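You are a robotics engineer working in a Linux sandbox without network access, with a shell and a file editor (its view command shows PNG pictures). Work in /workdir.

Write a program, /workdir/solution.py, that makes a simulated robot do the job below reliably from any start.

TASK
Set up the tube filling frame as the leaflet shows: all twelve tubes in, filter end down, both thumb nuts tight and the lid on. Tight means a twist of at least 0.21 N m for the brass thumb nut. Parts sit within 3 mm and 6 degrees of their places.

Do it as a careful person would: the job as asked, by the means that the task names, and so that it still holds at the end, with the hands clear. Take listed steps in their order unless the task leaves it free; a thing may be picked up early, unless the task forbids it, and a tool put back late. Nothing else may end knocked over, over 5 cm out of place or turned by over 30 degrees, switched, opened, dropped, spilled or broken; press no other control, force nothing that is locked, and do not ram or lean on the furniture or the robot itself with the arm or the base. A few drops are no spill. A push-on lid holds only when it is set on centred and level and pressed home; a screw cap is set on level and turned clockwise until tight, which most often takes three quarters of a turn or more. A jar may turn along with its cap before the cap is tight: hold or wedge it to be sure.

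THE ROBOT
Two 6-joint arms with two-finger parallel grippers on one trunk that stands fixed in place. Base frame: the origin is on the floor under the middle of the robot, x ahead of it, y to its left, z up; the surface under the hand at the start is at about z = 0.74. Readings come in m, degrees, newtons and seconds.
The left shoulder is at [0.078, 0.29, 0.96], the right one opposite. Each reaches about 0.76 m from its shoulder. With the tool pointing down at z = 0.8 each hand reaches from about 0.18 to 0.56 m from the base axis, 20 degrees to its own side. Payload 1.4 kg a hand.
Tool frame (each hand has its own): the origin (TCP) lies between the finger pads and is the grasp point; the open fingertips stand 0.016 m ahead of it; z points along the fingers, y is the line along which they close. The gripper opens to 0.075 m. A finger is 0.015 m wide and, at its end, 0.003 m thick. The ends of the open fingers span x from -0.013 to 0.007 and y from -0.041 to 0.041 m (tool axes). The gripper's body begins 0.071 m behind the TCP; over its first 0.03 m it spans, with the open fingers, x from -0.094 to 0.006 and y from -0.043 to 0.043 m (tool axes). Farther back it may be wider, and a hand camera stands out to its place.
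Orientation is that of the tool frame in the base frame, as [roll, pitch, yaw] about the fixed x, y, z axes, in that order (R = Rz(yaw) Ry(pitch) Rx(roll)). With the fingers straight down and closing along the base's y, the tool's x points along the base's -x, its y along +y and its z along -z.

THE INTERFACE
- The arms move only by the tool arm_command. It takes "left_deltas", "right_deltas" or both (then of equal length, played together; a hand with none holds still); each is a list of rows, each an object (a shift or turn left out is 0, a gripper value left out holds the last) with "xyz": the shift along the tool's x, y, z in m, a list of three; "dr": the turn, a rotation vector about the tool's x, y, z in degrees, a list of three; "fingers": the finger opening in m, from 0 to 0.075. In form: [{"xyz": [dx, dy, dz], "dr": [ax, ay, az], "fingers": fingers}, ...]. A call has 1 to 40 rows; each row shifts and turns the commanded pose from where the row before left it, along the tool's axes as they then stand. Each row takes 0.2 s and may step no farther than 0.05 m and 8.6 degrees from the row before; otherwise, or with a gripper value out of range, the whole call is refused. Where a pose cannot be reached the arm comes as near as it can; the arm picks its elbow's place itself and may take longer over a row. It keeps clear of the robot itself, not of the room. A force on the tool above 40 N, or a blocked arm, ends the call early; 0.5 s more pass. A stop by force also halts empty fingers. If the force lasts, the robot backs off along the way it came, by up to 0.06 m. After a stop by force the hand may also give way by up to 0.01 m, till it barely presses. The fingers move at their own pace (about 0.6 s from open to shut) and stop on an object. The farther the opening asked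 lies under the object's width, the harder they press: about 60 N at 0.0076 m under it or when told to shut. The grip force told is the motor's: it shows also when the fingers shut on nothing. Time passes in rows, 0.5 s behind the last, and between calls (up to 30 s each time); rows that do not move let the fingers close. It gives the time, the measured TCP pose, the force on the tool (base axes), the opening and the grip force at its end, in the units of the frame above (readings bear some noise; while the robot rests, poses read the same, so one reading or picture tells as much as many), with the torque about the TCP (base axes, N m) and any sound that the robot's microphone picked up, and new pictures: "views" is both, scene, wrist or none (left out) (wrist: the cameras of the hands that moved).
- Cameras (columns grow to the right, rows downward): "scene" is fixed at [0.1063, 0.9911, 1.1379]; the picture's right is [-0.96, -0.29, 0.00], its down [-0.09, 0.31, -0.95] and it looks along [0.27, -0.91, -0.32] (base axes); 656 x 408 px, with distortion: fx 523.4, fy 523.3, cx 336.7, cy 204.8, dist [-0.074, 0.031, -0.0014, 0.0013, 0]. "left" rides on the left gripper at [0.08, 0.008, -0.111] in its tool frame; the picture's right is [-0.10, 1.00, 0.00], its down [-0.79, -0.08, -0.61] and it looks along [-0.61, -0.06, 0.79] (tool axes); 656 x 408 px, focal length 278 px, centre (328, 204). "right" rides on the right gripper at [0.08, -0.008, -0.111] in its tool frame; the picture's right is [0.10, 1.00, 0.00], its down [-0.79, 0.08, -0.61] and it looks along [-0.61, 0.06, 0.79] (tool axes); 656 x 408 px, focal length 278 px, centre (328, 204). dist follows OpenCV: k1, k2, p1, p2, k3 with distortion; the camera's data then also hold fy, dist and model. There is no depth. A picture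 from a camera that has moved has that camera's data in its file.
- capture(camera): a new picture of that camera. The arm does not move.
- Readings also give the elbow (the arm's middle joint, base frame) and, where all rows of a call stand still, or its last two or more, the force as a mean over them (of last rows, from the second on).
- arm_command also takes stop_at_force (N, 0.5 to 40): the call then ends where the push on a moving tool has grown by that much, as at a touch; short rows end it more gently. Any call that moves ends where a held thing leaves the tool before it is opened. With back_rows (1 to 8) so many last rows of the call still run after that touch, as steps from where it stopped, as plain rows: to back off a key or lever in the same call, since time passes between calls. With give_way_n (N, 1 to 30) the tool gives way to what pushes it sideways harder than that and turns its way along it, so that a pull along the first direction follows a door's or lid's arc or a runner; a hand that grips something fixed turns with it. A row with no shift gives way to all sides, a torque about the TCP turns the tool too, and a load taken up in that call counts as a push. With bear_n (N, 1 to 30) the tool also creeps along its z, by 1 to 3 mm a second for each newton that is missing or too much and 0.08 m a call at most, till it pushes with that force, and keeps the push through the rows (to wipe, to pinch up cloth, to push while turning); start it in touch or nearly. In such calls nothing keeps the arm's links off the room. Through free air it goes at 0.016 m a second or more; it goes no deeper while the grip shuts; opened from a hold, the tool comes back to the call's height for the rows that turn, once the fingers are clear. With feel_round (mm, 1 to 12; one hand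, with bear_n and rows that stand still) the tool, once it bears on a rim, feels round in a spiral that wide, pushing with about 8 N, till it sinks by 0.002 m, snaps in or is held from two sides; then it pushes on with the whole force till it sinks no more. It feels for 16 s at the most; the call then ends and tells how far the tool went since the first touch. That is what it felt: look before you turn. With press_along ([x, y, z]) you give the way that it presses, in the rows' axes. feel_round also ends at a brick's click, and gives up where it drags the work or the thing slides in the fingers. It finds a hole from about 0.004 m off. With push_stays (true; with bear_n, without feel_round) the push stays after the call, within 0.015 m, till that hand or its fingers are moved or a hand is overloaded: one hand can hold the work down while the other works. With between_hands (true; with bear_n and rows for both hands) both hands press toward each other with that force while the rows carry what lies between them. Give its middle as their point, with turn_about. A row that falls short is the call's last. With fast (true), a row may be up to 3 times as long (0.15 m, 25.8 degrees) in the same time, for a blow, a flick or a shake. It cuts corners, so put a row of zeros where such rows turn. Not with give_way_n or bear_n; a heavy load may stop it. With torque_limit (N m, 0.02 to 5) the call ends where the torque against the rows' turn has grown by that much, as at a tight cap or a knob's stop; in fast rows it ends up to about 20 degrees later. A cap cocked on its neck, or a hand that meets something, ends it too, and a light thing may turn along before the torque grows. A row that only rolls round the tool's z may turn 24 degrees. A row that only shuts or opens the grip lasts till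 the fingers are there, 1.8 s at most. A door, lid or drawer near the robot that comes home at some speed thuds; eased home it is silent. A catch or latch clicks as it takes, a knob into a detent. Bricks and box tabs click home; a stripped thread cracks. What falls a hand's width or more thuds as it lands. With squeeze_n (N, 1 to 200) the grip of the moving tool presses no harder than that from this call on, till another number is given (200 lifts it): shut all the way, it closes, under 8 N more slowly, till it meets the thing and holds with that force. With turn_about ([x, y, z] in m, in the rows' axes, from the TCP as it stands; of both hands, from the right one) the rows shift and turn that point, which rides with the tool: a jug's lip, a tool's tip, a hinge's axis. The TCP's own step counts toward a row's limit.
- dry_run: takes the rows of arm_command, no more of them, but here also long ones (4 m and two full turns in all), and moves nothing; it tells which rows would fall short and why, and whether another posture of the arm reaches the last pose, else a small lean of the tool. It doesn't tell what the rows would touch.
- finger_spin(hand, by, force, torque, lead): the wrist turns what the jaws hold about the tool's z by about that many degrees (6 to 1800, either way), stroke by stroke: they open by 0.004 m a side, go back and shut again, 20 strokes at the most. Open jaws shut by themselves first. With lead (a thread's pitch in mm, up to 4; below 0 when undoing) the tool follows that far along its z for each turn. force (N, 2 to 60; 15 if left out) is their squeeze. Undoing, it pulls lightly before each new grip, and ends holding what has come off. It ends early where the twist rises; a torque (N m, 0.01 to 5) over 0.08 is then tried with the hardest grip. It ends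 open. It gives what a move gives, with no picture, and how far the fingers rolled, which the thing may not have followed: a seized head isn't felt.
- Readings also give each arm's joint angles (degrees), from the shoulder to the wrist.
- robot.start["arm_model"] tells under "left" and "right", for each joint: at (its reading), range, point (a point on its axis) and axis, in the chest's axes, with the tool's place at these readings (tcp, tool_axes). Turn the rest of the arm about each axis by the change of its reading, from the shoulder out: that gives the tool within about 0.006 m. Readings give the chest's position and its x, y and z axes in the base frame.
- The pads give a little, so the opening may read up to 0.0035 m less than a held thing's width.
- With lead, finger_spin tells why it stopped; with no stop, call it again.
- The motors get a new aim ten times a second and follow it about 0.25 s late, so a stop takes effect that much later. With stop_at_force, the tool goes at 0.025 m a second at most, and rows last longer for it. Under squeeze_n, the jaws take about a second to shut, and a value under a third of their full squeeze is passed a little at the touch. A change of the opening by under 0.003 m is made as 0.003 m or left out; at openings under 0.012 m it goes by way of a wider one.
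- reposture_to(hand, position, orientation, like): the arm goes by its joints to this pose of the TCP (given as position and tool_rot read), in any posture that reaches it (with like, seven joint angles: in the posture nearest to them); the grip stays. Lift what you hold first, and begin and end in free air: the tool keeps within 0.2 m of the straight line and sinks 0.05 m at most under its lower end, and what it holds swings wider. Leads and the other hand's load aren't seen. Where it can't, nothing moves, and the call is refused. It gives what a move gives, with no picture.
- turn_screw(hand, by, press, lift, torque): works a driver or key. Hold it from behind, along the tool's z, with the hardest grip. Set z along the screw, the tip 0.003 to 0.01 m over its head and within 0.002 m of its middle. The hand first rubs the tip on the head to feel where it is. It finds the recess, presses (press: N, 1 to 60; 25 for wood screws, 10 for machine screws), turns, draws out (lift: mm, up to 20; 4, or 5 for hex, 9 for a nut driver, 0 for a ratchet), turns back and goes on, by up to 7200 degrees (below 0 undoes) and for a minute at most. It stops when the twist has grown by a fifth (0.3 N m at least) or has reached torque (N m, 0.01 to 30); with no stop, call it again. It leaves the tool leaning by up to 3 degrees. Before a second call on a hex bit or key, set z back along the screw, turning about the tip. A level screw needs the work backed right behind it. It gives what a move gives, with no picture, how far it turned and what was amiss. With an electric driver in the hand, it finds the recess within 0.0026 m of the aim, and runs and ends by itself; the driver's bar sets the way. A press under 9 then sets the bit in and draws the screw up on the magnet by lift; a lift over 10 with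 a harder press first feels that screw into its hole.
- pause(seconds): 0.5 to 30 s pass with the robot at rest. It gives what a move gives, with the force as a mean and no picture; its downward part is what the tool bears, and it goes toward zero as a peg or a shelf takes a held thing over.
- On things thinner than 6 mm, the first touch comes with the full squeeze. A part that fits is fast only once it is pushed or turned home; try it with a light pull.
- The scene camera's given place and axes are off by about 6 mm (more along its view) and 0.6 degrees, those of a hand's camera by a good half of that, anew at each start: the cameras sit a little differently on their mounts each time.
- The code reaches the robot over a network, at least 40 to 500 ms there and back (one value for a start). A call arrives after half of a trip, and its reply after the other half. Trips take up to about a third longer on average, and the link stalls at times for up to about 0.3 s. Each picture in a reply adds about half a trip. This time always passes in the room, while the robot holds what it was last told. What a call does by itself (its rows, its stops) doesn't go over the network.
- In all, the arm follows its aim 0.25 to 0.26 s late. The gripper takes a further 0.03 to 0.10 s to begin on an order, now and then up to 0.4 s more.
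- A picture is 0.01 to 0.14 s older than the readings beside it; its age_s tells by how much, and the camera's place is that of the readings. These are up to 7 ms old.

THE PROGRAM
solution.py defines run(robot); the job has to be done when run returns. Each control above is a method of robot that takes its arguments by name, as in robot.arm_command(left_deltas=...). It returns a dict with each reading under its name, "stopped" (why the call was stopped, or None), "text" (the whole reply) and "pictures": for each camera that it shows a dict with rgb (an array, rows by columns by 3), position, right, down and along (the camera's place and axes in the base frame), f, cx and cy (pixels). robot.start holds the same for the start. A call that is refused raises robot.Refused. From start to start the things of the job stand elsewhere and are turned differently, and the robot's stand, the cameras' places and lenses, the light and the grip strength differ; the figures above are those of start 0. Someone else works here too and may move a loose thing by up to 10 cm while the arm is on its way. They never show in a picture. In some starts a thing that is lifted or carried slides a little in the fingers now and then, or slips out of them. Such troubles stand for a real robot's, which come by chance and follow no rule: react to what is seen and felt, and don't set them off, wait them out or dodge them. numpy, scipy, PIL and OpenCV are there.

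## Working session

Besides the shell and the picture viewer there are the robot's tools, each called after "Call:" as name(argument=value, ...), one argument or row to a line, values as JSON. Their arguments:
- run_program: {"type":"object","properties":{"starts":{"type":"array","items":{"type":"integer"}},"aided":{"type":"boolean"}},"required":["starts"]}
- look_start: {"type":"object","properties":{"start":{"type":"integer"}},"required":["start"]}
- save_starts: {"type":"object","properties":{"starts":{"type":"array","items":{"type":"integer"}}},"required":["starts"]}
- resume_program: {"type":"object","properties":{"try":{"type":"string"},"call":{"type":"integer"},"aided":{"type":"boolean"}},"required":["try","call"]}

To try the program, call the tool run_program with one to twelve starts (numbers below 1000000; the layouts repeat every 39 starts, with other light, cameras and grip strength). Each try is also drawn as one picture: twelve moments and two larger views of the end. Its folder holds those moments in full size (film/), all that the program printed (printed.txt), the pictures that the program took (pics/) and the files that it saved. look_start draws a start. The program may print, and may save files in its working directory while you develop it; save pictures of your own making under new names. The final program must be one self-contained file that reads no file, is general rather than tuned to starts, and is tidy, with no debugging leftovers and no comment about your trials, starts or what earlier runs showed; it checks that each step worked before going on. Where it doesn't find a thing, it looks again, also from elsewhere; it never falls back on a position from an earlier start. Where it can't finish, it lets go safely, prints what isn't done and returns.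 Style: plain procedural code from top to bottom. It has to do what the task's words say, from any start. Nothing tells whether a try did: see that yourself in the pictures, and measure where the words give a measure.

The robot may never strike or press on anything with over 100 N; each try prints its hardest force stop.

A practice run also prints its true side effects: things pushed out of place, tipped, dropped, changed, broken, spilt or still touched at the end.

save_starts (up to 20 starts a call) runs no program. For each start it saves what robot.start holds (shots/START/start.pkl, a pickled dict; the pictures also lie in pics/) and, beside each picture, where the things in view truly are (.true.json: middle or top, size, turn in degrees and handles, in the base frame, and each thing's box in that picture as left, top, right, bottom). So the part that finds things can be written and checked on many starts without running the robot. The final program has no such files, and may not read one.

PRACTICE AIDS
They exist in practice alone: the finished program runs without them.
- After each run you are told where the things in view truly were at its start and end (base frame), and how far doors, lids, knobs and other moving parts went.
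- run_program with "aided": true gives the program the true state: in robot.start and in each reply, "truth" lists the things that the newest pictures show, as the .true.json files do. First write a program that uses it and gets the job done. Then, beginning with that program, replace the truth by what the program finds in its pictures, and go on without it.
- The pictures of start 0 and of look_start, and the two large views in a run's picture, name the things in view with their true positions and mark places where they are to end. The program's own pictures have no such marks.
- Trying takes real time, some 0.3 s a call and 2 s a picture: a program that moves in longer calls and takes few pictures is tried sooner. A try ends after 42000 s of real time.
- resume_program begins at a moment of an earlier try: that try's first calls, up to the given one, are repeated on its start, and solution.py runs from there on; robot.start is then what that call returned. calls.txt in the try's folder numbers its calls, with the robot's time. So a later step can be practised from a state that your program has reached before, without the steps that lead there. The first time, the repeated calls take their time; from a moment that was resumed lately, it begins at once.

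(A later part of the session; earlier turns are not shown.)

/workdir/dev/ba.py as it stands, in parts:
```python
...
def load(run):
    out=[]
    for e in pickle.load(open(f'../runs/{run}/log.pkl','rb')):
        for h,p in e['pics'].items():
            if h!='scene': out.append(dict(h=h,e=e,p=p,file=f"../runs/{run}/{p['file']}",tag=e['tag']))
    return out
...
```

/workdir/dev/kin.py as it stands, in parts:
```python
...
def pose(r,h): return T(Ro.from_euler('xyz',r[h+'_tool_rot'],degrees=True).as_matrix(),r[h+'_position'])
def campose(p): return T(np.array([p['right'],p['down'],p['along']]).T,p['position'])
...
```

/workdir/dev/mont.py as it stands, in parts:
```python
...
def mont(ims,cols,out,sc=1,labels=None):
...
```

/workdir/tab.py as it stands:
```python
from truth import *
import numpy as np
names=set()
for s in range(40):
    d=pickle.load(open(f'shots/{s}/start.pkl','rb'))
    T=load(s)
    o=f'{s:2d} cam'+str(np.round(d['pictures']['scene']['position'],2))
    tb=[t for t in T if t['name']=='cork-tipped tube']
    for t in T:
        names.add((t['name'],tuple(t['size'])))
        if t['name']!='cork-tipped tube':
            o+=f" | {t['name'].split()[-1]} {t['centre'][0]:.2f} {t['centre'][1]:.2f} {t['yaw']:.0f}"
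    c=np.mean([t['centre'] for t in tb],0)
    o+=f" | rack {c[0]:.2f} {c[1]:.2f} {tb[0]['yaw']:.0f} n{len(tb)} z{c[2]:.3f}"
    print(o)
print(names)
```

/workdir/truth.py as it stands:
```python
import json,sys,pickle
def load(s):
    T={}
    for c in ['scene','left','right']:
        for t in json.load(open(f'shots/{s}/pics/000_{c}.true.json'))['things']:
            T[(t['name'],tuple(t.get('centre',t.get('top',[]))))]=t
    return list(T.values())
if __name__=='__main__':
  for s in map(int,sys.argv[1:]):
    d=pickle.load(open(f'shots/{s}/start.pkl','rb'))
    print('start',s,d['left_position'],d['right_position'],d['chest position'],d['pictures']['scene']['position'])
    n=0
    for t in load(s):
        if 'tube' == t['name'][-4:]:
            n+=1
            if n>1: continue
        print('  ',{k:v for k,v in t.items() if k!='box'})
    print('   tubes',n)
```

```bash
cd /workdir && python3 tab.py; cat shots/0/pics/000_scene.true.json | head -c 3000; ls shots/0 shots/0/pics
```

```text
 0 cam[0.11 0.99 1.14] | base 0.39 -0.01 -179 | pad 0.57 0.36 -100 | block 0.45 0.34 -98 | sleeve 0.40 0.16 71 | rack 0.31 0.27 -81 n12 z0.796
 1 cam[0.08 1.3  1.25] | base 0.41 0.12 -12 | pad 0.62 0.27 -90 | block 0.45 0.40 -99 | sleeve 0.43 -0.29 18 | rack 0.31 0.32 -81 n12 z0.796
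 2 cam[-0.07  0.94  1.11] | base 0.38 0.16 88 | pad 0.58 0.44 -89 | block 0.50 0.48 -90 | sleeve 0.43 -0.27 -169 | rack 0.34 0.45 -113 n12 z0.796
 3 cam[0.07 1.32 1.27] | base 0.53 0.09 -93 | pad 0.65 0.33 94 | block 0.50 0.41 -79 | sleeve 0.44 0.14 148 | rack 0.35 0.37 -85 n12 z0.796
 4 cam[0.3  0.99 1.27] | base 0.64 0.13 167 | pad 0.73 0.43 -73 | block 0.61 0.44 -90 | sleeve 0.56 -0.03 75 | rack 0.50 0.35 -92 n12 z0.796
 5 cam[-0.24  1.36  1.14] | base 0.53 0.08 -166 | pad 0.66 0.51 90 | block 0.50 0.44 -101 | sleeve 0.43 0.20 -142 | rack 0.37 0.44 -97 n12 z0.796
 6 cam[0.06 0.92 1.08] | base 0.49 -0.17 -90 | pad 0.61 0.31 -93 | block 0.52 0.27 -87 | sleeve 0.37 -0.45 -99 | rack 0.37 0.22 -84 n12 z0.796
 7 cam[-0.07 -0.86  1.24] | base 0.56 -0.04 -2 | pad 0.70 0.21 84 | block 0.55 0.28 -89 | sleeve 0.41 0.07 148 | rack 0.39 0.22 -96 n12 z0.796
 8 cam[-0.2  -1.21  1.35] | base 0.53 -0.07 169 | pad 0.64 0.14 100 | block 0.50 0.45 -101 | sleeve 0.46 -0.21 173 | rack 0.39 0.19 -90 n12 z0.796
 9 cam[-0.01  0.86  1.24] | base 0.50 0.00 -100 | pad 0.59 0.33 -82 | block 0.45 0.29 -84 | sleeve 0.30 -0.20 42 | rack 0.30 0.30 -84 n12 z0.796
10 cam[0.08 0.88 1.17] | base 0.52 -0.00 -87 | pad 0.66 0.32 101 | block 0.48 0.31 -91 | sleeve 0.44 -0.06 -76 | rack 0.33 0.20 -91 n12 z0.796
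11 cam[-0.01 -0.79  1.16] | base 0.52 0.05 -173 | pad 0.61 0.26 -68 | block 0.49 0.37 -90 | sleeve 0.38 -0.23 75 | rack 0.38 0.35 -93 n12 z0.796
12 cam[-0.07 -1.07  1.38] | base 0.57 -0.08 3 | pad 0.72 0.27 -89 | block 0.60 0.23 -101 | sleeve 0.40 0.05 55 | rack 0.47 0.22 -98 n12 z0.796
13 cam[ 0.3  -0.76  1.12] | base 0.47 0.21 11 | pad 0.64 0.47 -92 | block 0.50 0.50 -98 | sleeve 0.67 0.07 93 | rack 0.37 0.45 -75 n12 z0.796
14 cam[-0.94  2.44  1.64] | base 0.59 0.10 -105 | pad 0.78 0.49 137 | block 0.59 0.44 -84 | sleeve 0.51 -0.15 -138 | sleeve 0.70 -0.09 109 | rack 0.47 0.39 -79 n11 z0.796
15 cam[ 0.28 -1.04  1.08] | base 0.42 0.06 19 | pad 0.69 0.28 73 | block 0.44 0.38 92 | sleeve 0.52 -0.10 65 | rack 0.33 0.27 -81 n12 z0.796
16 cam[0.05 1.31 1.34] | base 0.52 0.16 -12 | pad 0.64 0.48 -40 | block 0.47 0.40 -93 | sleeve 0.30 0.10 101 | rack 0.34 0.39 -101 n12 z0.796
17 cam[ 0.04 -0.85  1.07] | base 0.52 -0.11 71 | pad 0.67 0.32 -73 | block 0.54 0.27 -90 | sleeve 0.56 0.10 119 | rack 0.43 0.26 -72 n12 z0.796
18 cam[-0.21  1.23  1.37] | base 0.57 0.11 -112 | pad 0.56 0.42 111 | block 0.43 0.45 -88 | sleeve 0.26 -0.08 -121 | rack 0.32 0.31 -76 n12 z0.796
19 cam[0.27 0.88 1.26] | base 0.49 0.03 47 | pad 0.63 0.33 -103 | block 0.50 0.33 -98 | sleeve 0.61 -0.17 111 | rack 0.40 0.28 -91 n12 z0.796
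20 cam[ 0.18 -0.74  1.18] | base 0.61 0.11 -174 | pad 0.66 0.41 106 | block 0.55 0.21 179 | sleeve 0.42 0.07 -29 | rack 0.47 0.41 -76 n12 z0.796
21 cam[-0.09  0.96  1.12] | base 0.51 0.14 157 | pad 0.61 0.41 -85 | block 0.45 0.44 -80 | sleeve 0.30 -0.04 45 | rack 0.30 0.34 -97 n12 z0.796
22 cam[0.13 1.16 1.38] | base 0.53 0.10 175 | pad 0.75 0.29 -76 | block 0.62 0.33 -80 | sleeve 0.47 -0.06 -36 | rack 0.46 0.28 -105 n12 z0.796
23 cam[ 0.16 -0.95  1.09] | base 0.36 -0.04 172 | pad 0.58 0.26 90 | block 0.46 0.25 -96 | sleeve 0.36 -0.30 100 | rack 0.31 0.19 -89 n12 z0.796
24 cam[-0.09  1.3   1.37] | base 0.55 0.11 -71 | pad 0.64 0.48 -96 | block 0.47 0.49 105 | sleeve 0.39 0.01 174 | rack 0.30 0.31 -77 n12 z0.796
25 cam[ 0.3  -0.13  1.82] | base 0.58 0.19 9 | pad 0.70 0.45 91 | block 0.60 0.40 -87 | sleeve 0.63 0.10 -79 | rack 0.49 0.38 -74 n12 z0.796
26 cam[ 0.02 -0.65  1.07] | base 0.59 0.24 171 | pad 0.72 0.50 62 | block 0.55 0.47 -92 | sleeve 0.58 0.12 46 | rack 0.45 0.44 -93 n12 z0.796
27 cam[0.   0.94 1.13] | base 0.53 0.07 -10 | pad 0.67 0.40 77 | block 0.56 0.40 -94 | sleeve 0.44 0.19 -9 | rack 0.44 0.35 -81 n12 z0.796
28 cam[-0.12 -1.66  1.54] | base 0.49 -0.06 -75 | pad 0.67 0.27 92 | block 0.50 0.28 -101 | sleeve 0.62 -0.03 -44 | rack 0.36 0.22 -93 n12 z0.796
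29 cam[ 0.3  -0.79  1.23] | base 0.41 -0.21 87 | pad 0.63 0.10 90 | block 0.48 0.57 25 | sleeve 0.54 0.16 177 | rack 0.39 0.27 -87 n12 z0.796
30 cam[0.09 0.89 1.22] | base 0.51 -0.00 -100 | pad 0.66 0.27 78 | block 0.52 0.34 -103 | sleeve 0.35 0.01 116 | rack 0.36 0.26 -80 n12 z0.796
31 cam[ 0.25 -0.87  1.19] | base 0.59 0.00 164 | pad 0.76 0.23 -91 | block 0.64 0.27 -93 | sleeve 0.69 -0.29 73 | rack 0.53 0.23 -93 n12 z0.796
32 cam[-0.22 -1.6   1.18] | base 0.57 0.02 -90 | pad 0.72 0.25 -88 | block 0.57 0.34 -100 | sleeve 0.59 -0.28 81 | rack 0.40 0.26 -86 n12 z0.796
33 cam[0.29 1.11 1.16] | base 0.58 0.06 -57 | pad 0.71 0.43 97 | block 0.55 0.44 70 | sleeve 0.65 -0.13 71 | rack 0.39 0.35 -71 n12 z0.796
34 cam[0.22 1.03 1.25] | base 0.51 0.19 26 | pad 0.62 0.48 87 | block 0.50 0.46 -103 | sleeve 0.34 0.27 36 | rack 0.34 0.44 -93 n12 z0.796
35 cam[0.13 1.05 1.08] | base 0.49 0.11 -75 | pad 0.76 0.42 93 | block 0.51 0.46 -84 | sleeve 0.59 -0.14 61 | rack 0.41 0.38 -95 n12 z0.796
36 cam[0.3  0.96 1.06] | base 0.55 -0.00 -72 | pad 0.78 0.22 -112 | block 0.64 0.34 -84 | sleeve 0.44 -0.04 52 | rack 0.50 0.27 -98 n12 z0.796
37 cam[ 0.17 -1.04  1.19] | base 0.58 -0.07 -128 | pad 0.76 0.20 -96 | block 0.60 0.25 -96 | sleeve 0.41 -0.40 -19 | rack 0.45 0.21 -83 n12 z0.796
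38 cam[-0.14 -1.21  1.25] | base 0.56 -0.08 73 | pad 0.71 0.29 -113 | block 0.53 0.35 -92 | sleeve 0.38 -0.06 42 | rack 0.41 0.12 -85 n12 z0.796
39 cam[ 0.06 -0.82  1.07] | base 0.39 -0.01 -179 | pad 0.57 0.36 -100 | block 0.45 0.34 -98 | sleeve 0.40 0.16 71 | rack 0.31 0.27 -81 n12 z0.796
{('white tube block', (0.256, 0.056, 0.03)), ('black sleeve', (0.022, 0.022, 0.071)), ('red rubber pad', (0.256, 0.056, 0.008)), ('cork-tipped tube', (0.008, 0.008, 0.1)), ('filling frame base', (0.27, 0.08, 0.151))}
{"time_s": 0.0, "things": [{"name": "filling frame base", "centre": [0.391, -0.006, 0.816], "size": [0.27, 0.08, 0.151], "yaw": -179.0, "tilt": 0, "foot_top_z": [0.74, 0.891], "box": [282, 149, 413, 234]}, {"name": "red rubber pad", "centre": [0.568, 0.364, 0.744], "size": [0.256, 0.056, 0.008], "yaw": -100.0, "tilt": 0, "foot_top_z": [0.74, 0.748], "box": [100, 252, 240, 334]}, {"name": "white tube block", "centre": [0.447, 0.34, 0.755], "size": [0.256, 0.056, 0.03], "yaw": -98.0, "tilt": 0, "foot_top_z": [0.74, 0.77], "box": [183, 244, 307, 340]}, {"name": "cork-tipped tube", "centre": [0.317, 0.347, 0.796], "size": [0.008, 0.008, 0.1], "yaw": -81.0, "tilt": 0, "foot_top_z": [0.746, 0.846], "box": [327, 243, 332, 293]}, {"name": "cork-tipped tube", "centre": [0.322, 0.315, 0.796], "size": [0.008, 0.008, 0.1], "yaw": -81.0, "tilt": 0, "foot_top_z": [0.746, 0.846], "box": [331, 234, 336, 283]}, {"name": "cork-tipped tube", "centre": [0.326, 0.284, 0.796], "size": [0.008, 0.008, 0.1], "yaw": -81.0, "tilt": 0, "foot_top_z": [0.746, 0.846], "box": [334, 226, 339, 274]}, {"name": "cork-tipped tube", "centre": [0.331, 0.252, 0.796], "size": [0.008, 0.008, 0.1], "yaw": -81.0, "tilt": 0, "foot_top_z": [0.746, 0.846], "box": [337, 219, 342, 265]}, {"name": "cork-tipped tube", "centre":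 [0.336, 0.221, 0.796], "size": [0.008, 0.008, 0.1], "yaw": -81.0, "tilt": 0, "foot_top_z": [0.746, 0.846], "box": [339, 213, 344, 257]}, {"name": "cork-tipped tube", "centre": [0.341, 0.189, 0.796], "size": [0.008, 0.008, 0.1], "yaw": -81.0, "tilt": 0, "foot_top_z": [0.746, 0.846], "box": [342, 206, 347, 249]}, {"name": "cork-tipped tube", "centre": [0.281, 0.342, 0.796], "size": [0.008, 0.008, 0.1], "yaw": -81.0, "tilt": 0, "foot_top_z": [0.746, 0.846], "box": [351, 244, 358, 295]}, {"name": "cork-tipped tube", "centre": [0.286, 0.31, 0.796], "size": [0.008, 0.008, 0.1], "yaw": -81.0, "tilt": 0, "foot_top_z": [0.746, 0.846], "box": [355, 236, 360, 285]}, {"name": "cork-tipped tube", "centre": [0.291, 0.278, 0.796], "size": [0.008, 0.008, 0.1], "yaw": -81.0, "tilt": 0, "foot_top_z": [0.746, 0.846], "box": [357, 228, 363, 275]}, {"name": "cork-tipped tube", "centre": [0.296, 0.247, 0.796], "size": [0.008, 0.008, 0.1], "yaw": -81.0, "tilt": 0, "foot_top_z": [0.746, 0.846], "box": [359, 220, 364, 266]}, {"name": "cork-tipped tube", "centre": [0.301, 0.215, 0.796], "size": [0.008, 0.008, 0.1], "yaw": -81.0, "tilt": 0, "foot_top_z": [0.746, 0.846], "box": [362, 213, 366, 258]}, {"name": "cork-tipped tube", "centre": [0.306, 0.183, 0.796], "size": [0.008, 0.008, 0.1], "yaw": -81.0, "tilt": 0, "foot_top_z": [0.746, 0.846], "box": [363, 207, 368, 250]}, {"name": "black sleeve", "centre": [0.399, 0.164, 0.775], "size": [0.022, 0.022, 0.071], "yaw": 71.0, "tilt": 0, "foot_top_z": [0.74, 0.811], "box": [312, 215, 324, 256]}]}shots/0:
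pics
start.pkl

shots/0/pics:
000_left.json
000_left.png
000_left.true.json
000_right.json
000_right.png
000_right.true.json
000_scene.json
000_scene.png
000_scene.true.json
```

```bash
cd /workdir/dev && cat mont.py; ls ../runs/007_start43; python3 mont.py 3 0.9 ../runs/007_start43/p00[0-8]*.png
```

```text
import cv2,sys,numpy as np
def mont(ims,cols,out,sc=1,labels=None):
    ims=[cv2.imread(i) if isinstance(i,str) else i for i in ims]
    ims=[cv2.resize(i,None,fx=sc,fy=sc,interpolation=cv2.INTER_CUBIC if sc>1 else cv2.INTER_AREA) if sc!=1 else i.copy() for i in ims]
    if labels:
        for i,l in zip(ims,labels): cv2.putText(i,str(l),(4,16),0,0.55,(255,0,255),2)
    H=max(i.shape[0] for i in ims);W=max(i.shape[1] for i in ims)
    ims=[cv2.copyMakeBorder(i,0,H-i.shape[0],0,W-i.shape[1],0) for i in ims]
    while len(ims)%cols: ims.append(ims[0]*0)
    cv2.imwrite(out,np.vstack([np.hstack(ims[i:i+cols]) for i in range(0,len(ims),cols)]))
if __name__=='__main__':
    f=sys.argv[3:];mont(f,int(sys.argv[1]),'/workdir/v/m.png',float(sys.argv[2]),[x.split('/')[-1][:-4] for x in f])
calls.txt
film
film.png
log.pkl
p000_scene.png
p001_right.png
p002_left.png
p003_right.png
p004_left.png
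p005_right.png
p006_left.png
p007_right.png
p008_left.png
p009_right.png
p010_left.png
p011_right.png
p012_left.png
pics
printed.txt
solution.py
```

View /workdir/v/m.png

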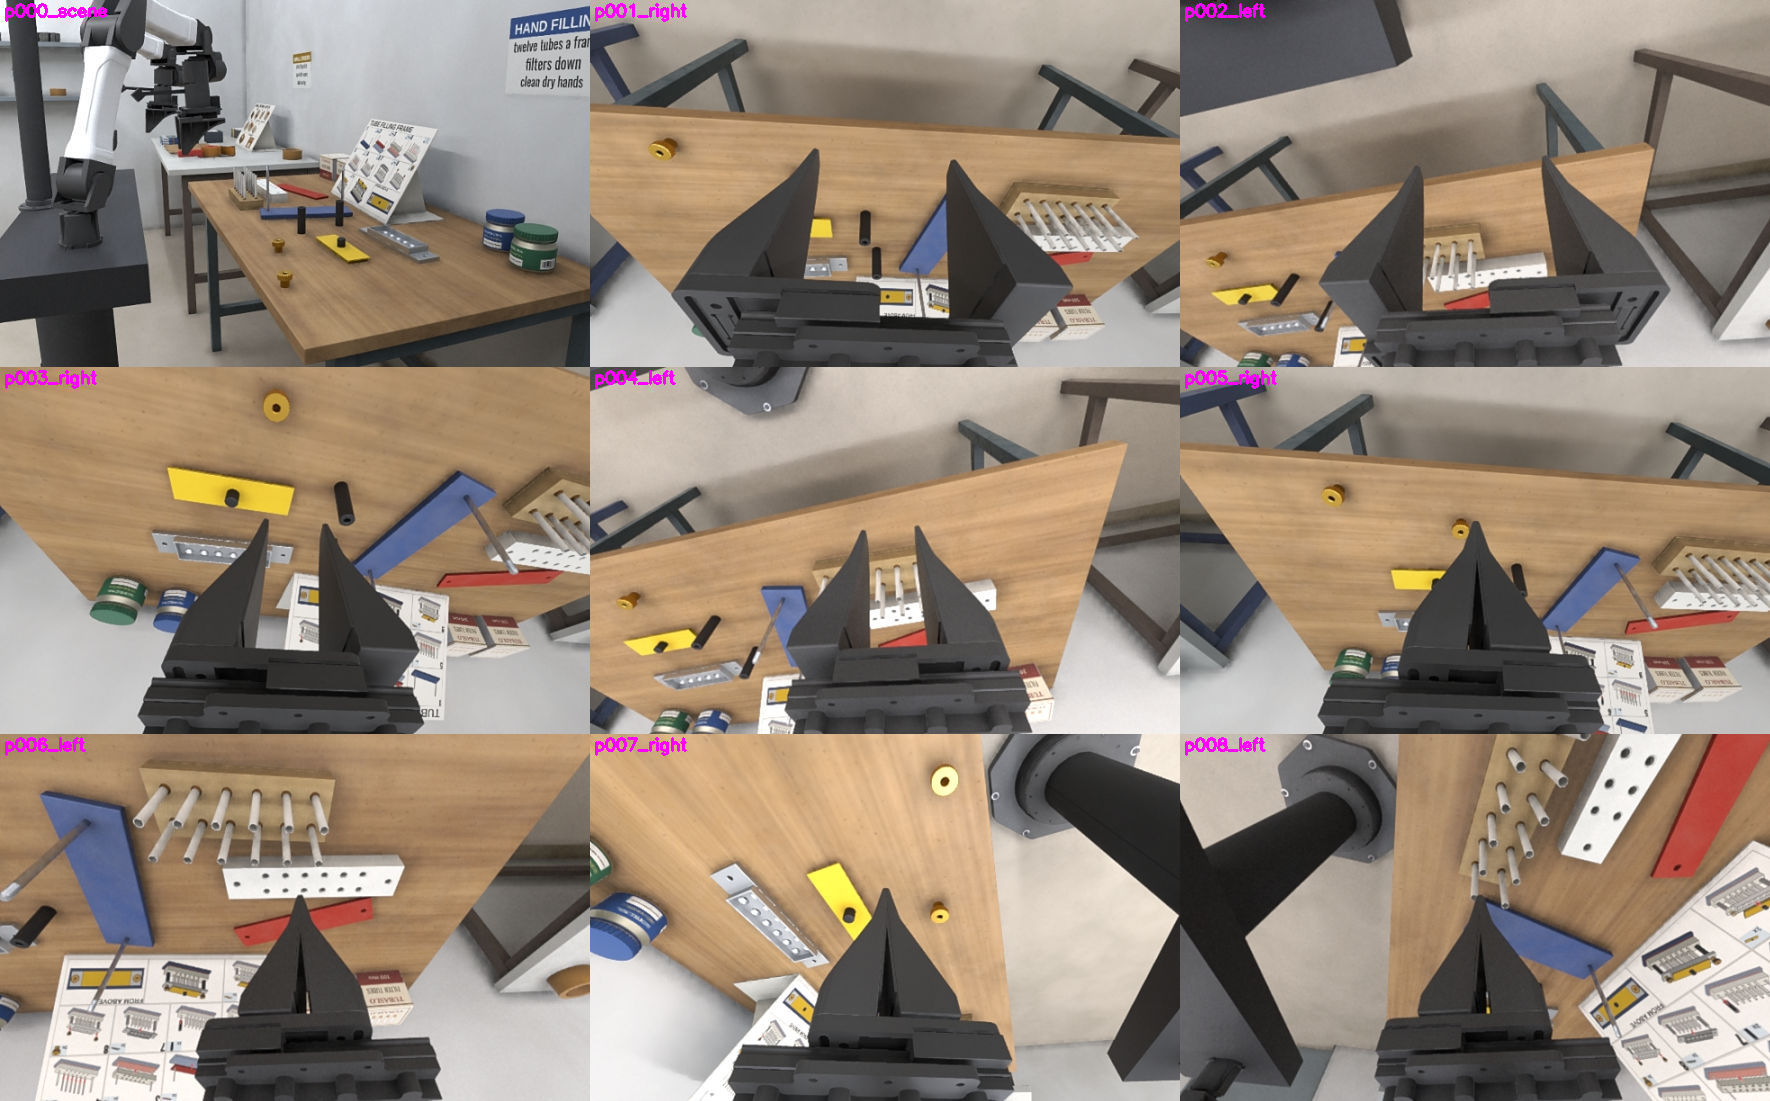

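View /workdir/start0/pics/000_scene.png

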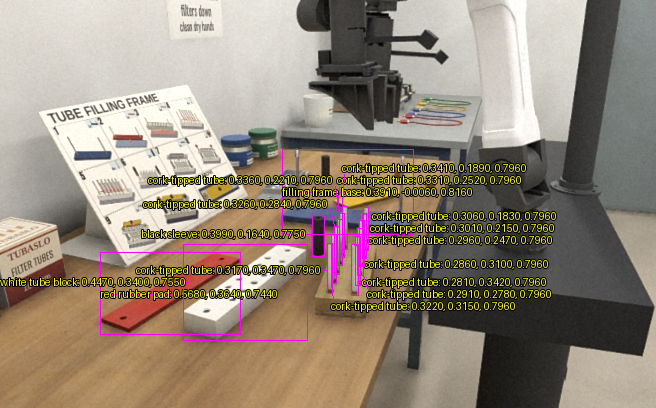

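```bash
cd /workdir/dev
python3 - <<'E'
from cal0 import *
X=pickle.load(open('cal0.pkl','rb'))
for h,x in X.items(): print(h,'dq',deg(x[:6]),'mount',deg(x[6:9]),x[9:12]*1e3,'sag',deg(x[12:18]),'base',deg(x[18:21]),x[21:]*1e3)
for s in (43,53,70):
    V=load(f'007_start{s}')
    for v in V[:4]:
        M=inv(pose(v['e'],v['h']))@campose(v['p'])
        print(s,v['h'],M[:3,3],deg(rv(inv(CAM[v['h']])@M)),v['p']['f'],v['p']['cx'],v['e'][v['h']+'_opening'])
print(V[0]['p']);print({k:v for k,v in V[3]['e'].items() if k not in('cmd','pics','text','truth')})
E
cat ../runs/007_start43/solution.py; tail -5 ../runs/007_start43/printed.txt | cut -c1-300
```

```text
left dq [ 0.2523 -0.0037  0.2307  1.8372  1.4276  0.292 ] mount [ 0.1194 -0.1243 -0.008 ] [-2.4992 -0.6453 -0.9696] sag [-0.      0.0366  0.0217  0.8213  1.2168  0.2213] base [ 0.2633 -0.7584  0.0076] [ 8.3642  2.1532 -2.769 ]
right dq [ 0.1807  0.8718 -0.3737 -2.6008  0.7976 -1.5778] mount [-0.213   0.3681  0.0507] [ 3.8025  2.1658 -2.3103] sag [0.     0.0042 0.0662 0.3494 1.152  0.0909] base [-0.1661 -0.7293  0.0044] [-10.2717   1.0654   2.3337]
43 right [ 0.0794 -0.0087 -0.111 ] [-0.0495 -0.0549  0.0148] 277.6 328.0 0.075
43 left [ 0.0803  0.0071 -0.1109] [-0.07   -0.0161 -0.061 ] 277.6 328.0 0.075
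43 right [ 0.08   -0.0086 -0.1111] [-0.001  -0.0675 -0.0462] 277.6 328.0 0.0304
43 left [ 0.0804  0.0069 -0.1111] [ 0.0201 -0.021  -0.085 ] 277.6 328.0 0.0295
53 right [ 0.0805 -0.0086 -0.1113] [-0.0659 -0.0682  0.0651] 277.6 328.0 0.0751
53 left [ 0.0811  0.0076 -0.1113] [-0.039  -0.1333  0.0639] 277.6 328.0 0.0751
53 right [ 0.0811 -0.0083 -0.1113] [-0.0568 -0.1104  0.055 ] 277.6 328.0 0.0303
53 left [ 0.0812  0.0075 -0.1111] [-0.0417 -0.0647  0.0219] 277.6 328.0 0.0303
70 right [ 0.0813 -0.0078 -0.1109] [-0.1116 -0.0961 -0.0232] 277.6 328.0 0.075
70 left [ 0.0809  0.0083 -0.1108] [-0.0928 -0.0209 -0.0829] 277.6 328.0 0.075
70 right [ 0.0811 -0.0081 -0.1112] [-0.0499 -0.0292 -0.1095] 277.6 328.0 0.0304
70 left [ 0.081   0.0086 -0.1106] [-0.098  -0.0124 -0.0475] 277.6 328.0 0.0304
{'position': array([ 0.2253, -0.1423,  1.0739]), 'right': array([-0.1072,  0.9942,  0.0068]), 'down': array([0.783 , 0.0803, 0.6169]), 'along': array([ 0.6128,  0.0715, -0.787 ]), 'f': 277.6, 'cx': 328.0, 'cy': 204.0, 'age_s': 0.084, 'file': 'p001_right.png'}
{'stopped': None, 'time_s': 1.7, 'left_position': [0.2988, 0.42, 0.9913], 'left_tool_rot': [179.9, 0.0, 179.6], 'left_contact_force': [-3.2, -1.1, -2.0], 'left_torque': [0.07, 0.02, -0.06], 'left_opening': 0.0304, 'left_finger_force': 0.0, 'left_joint angles': [-22.9, 7.6, 0.0, 94.0, 78.4, 90.1, -23.3], 'left_elbow': [0.11, 0.3211, 1.2221], 'right_position': [0.4475, -0.13, 0.9603], 'right_tool_rot': [179.7, 11.8, -170.6], 'right_contact_force': [-6.2, -2.0, -2.2], 'right_torque': [0.02, 0.03, -0.03], 'right_opening': 0.0304, 'right_finger_force': 0.0, 'right_joint angles': [23.3, 33.6, 0.0, 64.6, 70.3, 92.5, 13.6], 'right_elbow': [0.212, -0.2338, 1.1798], "left joints allow a turn about the tool's z of": [100.0, -150.0], "right joints allow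 a turn about the tool's z of": [100.0, -130.0], 'chest position': [-0.0002, 0.0, 0.9599], 'chest axes': [[1.0, 0.0, 0.0], [0.0, 1.0, 0.0], [0.0, 0.0, 1.0]], 'tag': 'survey'}
import sys;sys.path.insert(0,'/workdir/dev')
from rob import *
def run(robot):
    R=Rob(robot);R.rec(robot.start,tag='start')
    S=[(0.30,0.42,0.99,0,0),(0.49,0.40,0.96,15,12),(0.47,0.33,0.96,-65,5),(0.45,0.13,0.96,-10,12),(0.30,0.14,0.99,0,0)]
    for i in range(5):
        rows={}
        for h in SIDE:
            x,y,z,a,t=S[i if h=='left' else (i+3)%5 if i<2 else 4-i];s=SIDE[h]
            rows[h]=R.rows(h,R.jpath(h,T(down(a*s,t),(x,y*s,z))))
            rows[h][0]['fingers']=0.03 if i==0 else 0.0
        n=max(4,*map(len,rows.values()))+1
        R.rec(robot.arm_command(**{h+'_deltas':r+[{'xyz':[0,0,0]}]*(n-len(r)) for h,r in rows.items()},views='wrist'),tag='survey')
```

```bash
cd /workdir/dev && ls ../runs/006_start0 ../runs/016_start0 ../runs/021_start0 | tr '\n' ' '; python3 - <<'E'
from ba import *
for r in ('005_start0','006_start0','015_start0','016_start0','020_start0','021_start0','022_start0'):
    print(r,[(v['file'][-14:-4].split('/')[-1],v['tag']) for v in load(r)])
E
```

```text
../runs/006_start0: calls.txt film film.png log.pkl p000_left.png p001_left.png p002_left.png p003_left.png p004_left.png p005_left.png p006_left.png p007_left.png p008_left.png p009_left.png p010_right.png p011_right.png p012_right.png p013_right.png p014_right.png p015_right.png p016_right.png p017_right.png p018_right.png p019_right.png p020_right.png p021_right.png p022_right.png p023_right.png p024_right.png p025_right.png pics printed.txt solution.py  ../runs/016_start0: calls.txt film film.png log.pkl p000_right.png p001_left.png p002_left.png p003_left.png p004_left.png p005_left.png p006_left.png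 p007_left.png p008_left.png p009_left.png p010_left.png p011_left.png p012_left.png p013_left.png p014_left.png p015_left.png p016_left.png pics printed.txt solution.py  ../runs/021_start0: calls.txt film film.png log.pkl p000_right.png p001_left.png p002_right.png p003_left.png p004_left.png p005_left.png p006_left.png pics printed.txt solution.py 005_start0 [('p000_left', 'fingers'), ('p001_left', 'fingers'), ('p002_left', 'fingers'), ('p003_left', 'fingers'), ('p004_left', 'fingers'), ('p005_right', 'fingers'), ('p006_right', 'fingers'), ('p007_right', 'fingers'), ('p008_right', 'fingers'), ('p009_right', 'fingers'), ('p010_left', 'cal'), ('p011_left', 'cal'), ('p012_left', 'cal'), ('p013_left', 'cal'), ('p014_left', 'cal'), ('p015_left', 'cal'), ('p016_left', 'cal'), ('p017_left', 'cal'), ('p018_left', 'cal'), ('p019_left', 'cal'), ('p020_left', 'cal'), ('p021_left', 'cal'), ('p022_left', 'cal'), ('p023_left', 'cal'), ('p024_left', 'cal'), ('p025_left', 'cal'), ('p026_left', 'cal'), ('p027_left', 'cal'), ('p028_left', 'cal'), ('p029_left', 'cal'), ('p030_left', 'cal'), ('p031_left', 'cal'), ('p032_left', 'cal'), ('p033_left', 'cal'), ('p034_left', 'cal'), ('p035_left', 'cal'), ('p036_left', 'cal'), ('p037_left', 'cal'), ('p038_left', 'cal'), ('p039_left', 'cal'), ('p040_left', 'cal'), ('p041_left', 'cal'), ('p042_left', 'cal'), ('p043_left', 'cal'), ('p044_left', 'cal'), ('p045_left', 'cal'), ('p046_right', 'cal'), ('p047_right', 'cal'), ('p048_right', 'cal'), ('p049_right', 'cal'), ('p050_right', 'cal'), ('p051_right', 'cal'), ('p052_right', 'cal'), ('p053_right', 'cal'), ('p054_right', 'cal'), ('p055_right', 'cal'), ('p056_right', 'cal'), ('p057_right', 'cal'), ('p058_right', 'cal'), ('p059_right', 'cal'), ('p060_right', 'cal'), ('p061_right', 'cal'), ('p062_right',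 'cal'), ('p063_right', 'cal'), ('p064_right', 'cal'), ('p065_right', 'cal'), ('p066_right', 'cal'), ('p067_right', 'cal'), ('p068_right', 'cal'), ('p069_right', 'cal'), ('p070_right', 'cal'), ('p071_right', 'cal'), ('p072_right', 'cal'), ('p073_right', 'cal'), ('p074_right', 'cal'), ('p075_right', 'cal')]
006_start0 [('p000_left', 'block'), ('p001_left', 'block'), ('p002_left', 'block'), ('p003_left', 'pad'), ('p004_left', 'pad'), ('p005_left', 'rack'), ('p006_left', 'rack'), ('p007_left', 'rack'), ('p008_left', 'sleeve'), ('p009_left', 'sleeve'), ('p010_right', 'post'), ('p011_right', 'post'), ('p012_right', 'post'), ('p013_right', 'lid'), ('p014_right', 'lid'), ('p015_right', 'lid'), ('p016_right', 'nut'), ('p017_right', 'nut'), ('p018_right', 'nut'), ('p019_right', 'nut'), ('p020_right', 'tray'), ('p021_right', 'tray'), ('p022_right', 'tray'), ('p023_right', 'tray'), ('p024_right', 'tray'), ('p025_right', 'leaf')]Traceback (most recent call last):
  File "<stdin>", line 3, in <module>
  File "/workdir/dev/ba.py", line 109, in load
    if h!='scene': out.append(dict(h=h,e=e,p=p,file=f"../runs/{run}/{p['file']}",tag=e['tag']))
                                                                                     ~^^^^^^^
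KeyError: 'tag'
```

```bash
cd /workdir/dev && R=../runs/006_start0; python3 mont.py 3 1 $R/p000* $R/p003* $R/p005* $R/p010* $R/p013* $R/p016* $R/p020* ../runs/016_start0/p003* ../runs/021_start0/p002*
```

```text
(no output)
```

View /workdir/v/m.png

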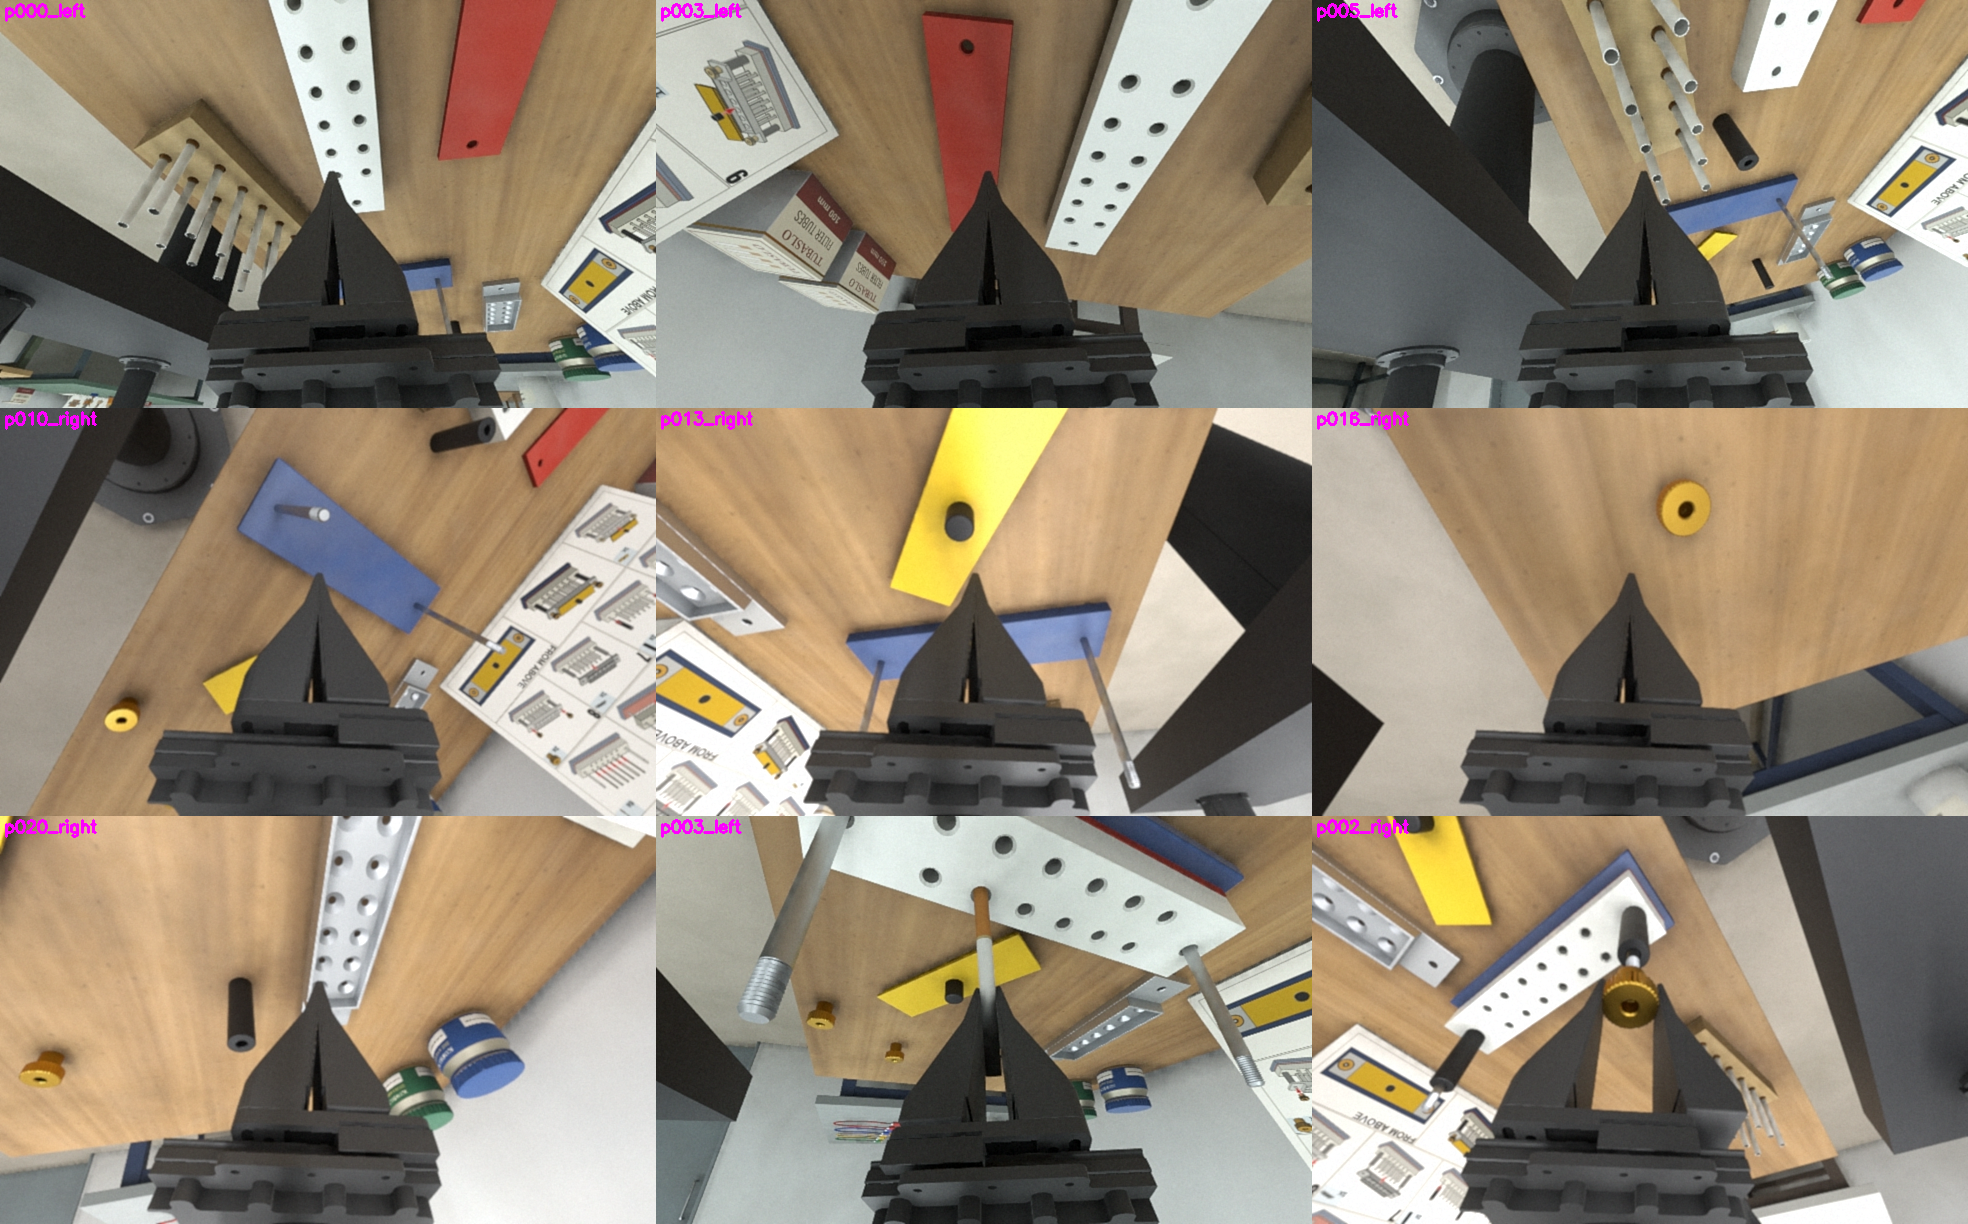

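```bash
cd /workdir/dev && cat > t9.py <<'E'
from ba import *
from mont import mont
import sys
def feats(rgb):
    L=np.log(cv2.GaussianBlur(rgb.astype(np.float32),(0,0),.7)+8);a=L[...,0]-L[...,1];b=L[...,1]-L[...,2]
    m=(a>.1)&(a<.42)&(b>.2)&(b<.62)&(L[...,1]>4.2)
    w=[np.median(v[m]) for v in(a,b,L[...,1])]
    return a-w[0],b-w[1],L[...,1]-w[2],w,m.mean()
def ramp(v,a,b): return np.clip((v-a)/(b-a),0,1)
ims=[]
for s in (43,53,70,75,68,65,41,44):
    V=load(f'007_start{s}')
    W=[]
    for v in V:
        rgb=cv2.imread(v['file'])[...,::-1];a,b,l,w,fr=feats(rgb);W.append(w+[fr])
    W=np.array(W);print(s,'right',W[::2].min(0).round(2),W[::2].max(0).round(2),'left',W[1::2].min(0).round(2),W[1::2].max(0).round(2))
    for v in (V[2],V[5]):
        rgb=cv2.imread(v['file'])[...,::-1];a,b,l,w,fr=feats(rgb)
        P=np.zeros((408,656,3),np.uint8)
        for aa,bb,ll,c in zip(a[:300:2,::2].ravel(),b[:300:2,::2].ravel(),l[:300:2,::2].ravel(),rgb[:300:2,::2].reshape(-1,3)):
            for x,y in((110+bb*100,250-aa*200),(430+bb*100,150-ll*150)):
                if 0<=x<656 and 0<=y<408: P[int(y),int(x)]=c[::-1]
        for k in np.arange(-1,1.6,.5):
            for x0 in(110,430): P[:,int(x0+k*100)]|=60
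            for y,sl in((250-k*200,slice(0,300)),(150-k*150,slice(320,656))):
                if 0<=y<408: P[int(y),sl]|=60
        if s in(43,70,68): ims+=[rgb[...,::-1].copy(),P]
mont(ims,4,'/workdir/v/m.png',.75)
E
python3 t9.py
```

```text
43 right [0.19 0.28 4.98 0.21] [0.2  0.29 5.2  0.49] left [0.21 0.27 4.9  0.18] [0.22 0.29 5.11 0.44]
53 right [0.18 0.29 4.74 0.2 ] [0.19 0.3  4.82 0.5 ] left [0.22 0.3  4.87 0.19] [0.23 0.32 4.96 0.47]
70 right [0.14 0.22 4.98 0.14] [0.15 0.22 5.03 0.27] left [0.13 0.21 4.82 0.11] [0.13 0.22 5.02 0.24]
75 right [0.17 0.25 4.95 0.2 ] [0.17 0.25 5.02 0.43] left [0.18 0.25 4.91 0.15] [0.19 0.26 5.07 0.4 ]
68 right [0.16 0.24 4.79 0.21] [0.16 0.25 4.93 0.47] left [0.19 0.26 4.87 0.33] [0.19 0.27 4.96 0.46]
65 right [0.2  0.33 5.04 0.25] [0.21 0.34 5.15 0.47] left [0.23 0.36 4.9  0.25] [0.24 0.38 5.02 0.46]
41 right [0.2  0.28 4.83 0.26] [0.21 0.3  5.04 0.52] left [0.19 0.26 4.98 0.34] [0.2  0.28 5.12 0.56]
44 right [0.17 0.29 5.05 0.27] [0.17 0.3  5.21 0.48] left [0.19 0.29 4.75 0.35] [0.22 0.31 5.12 0.53]
```

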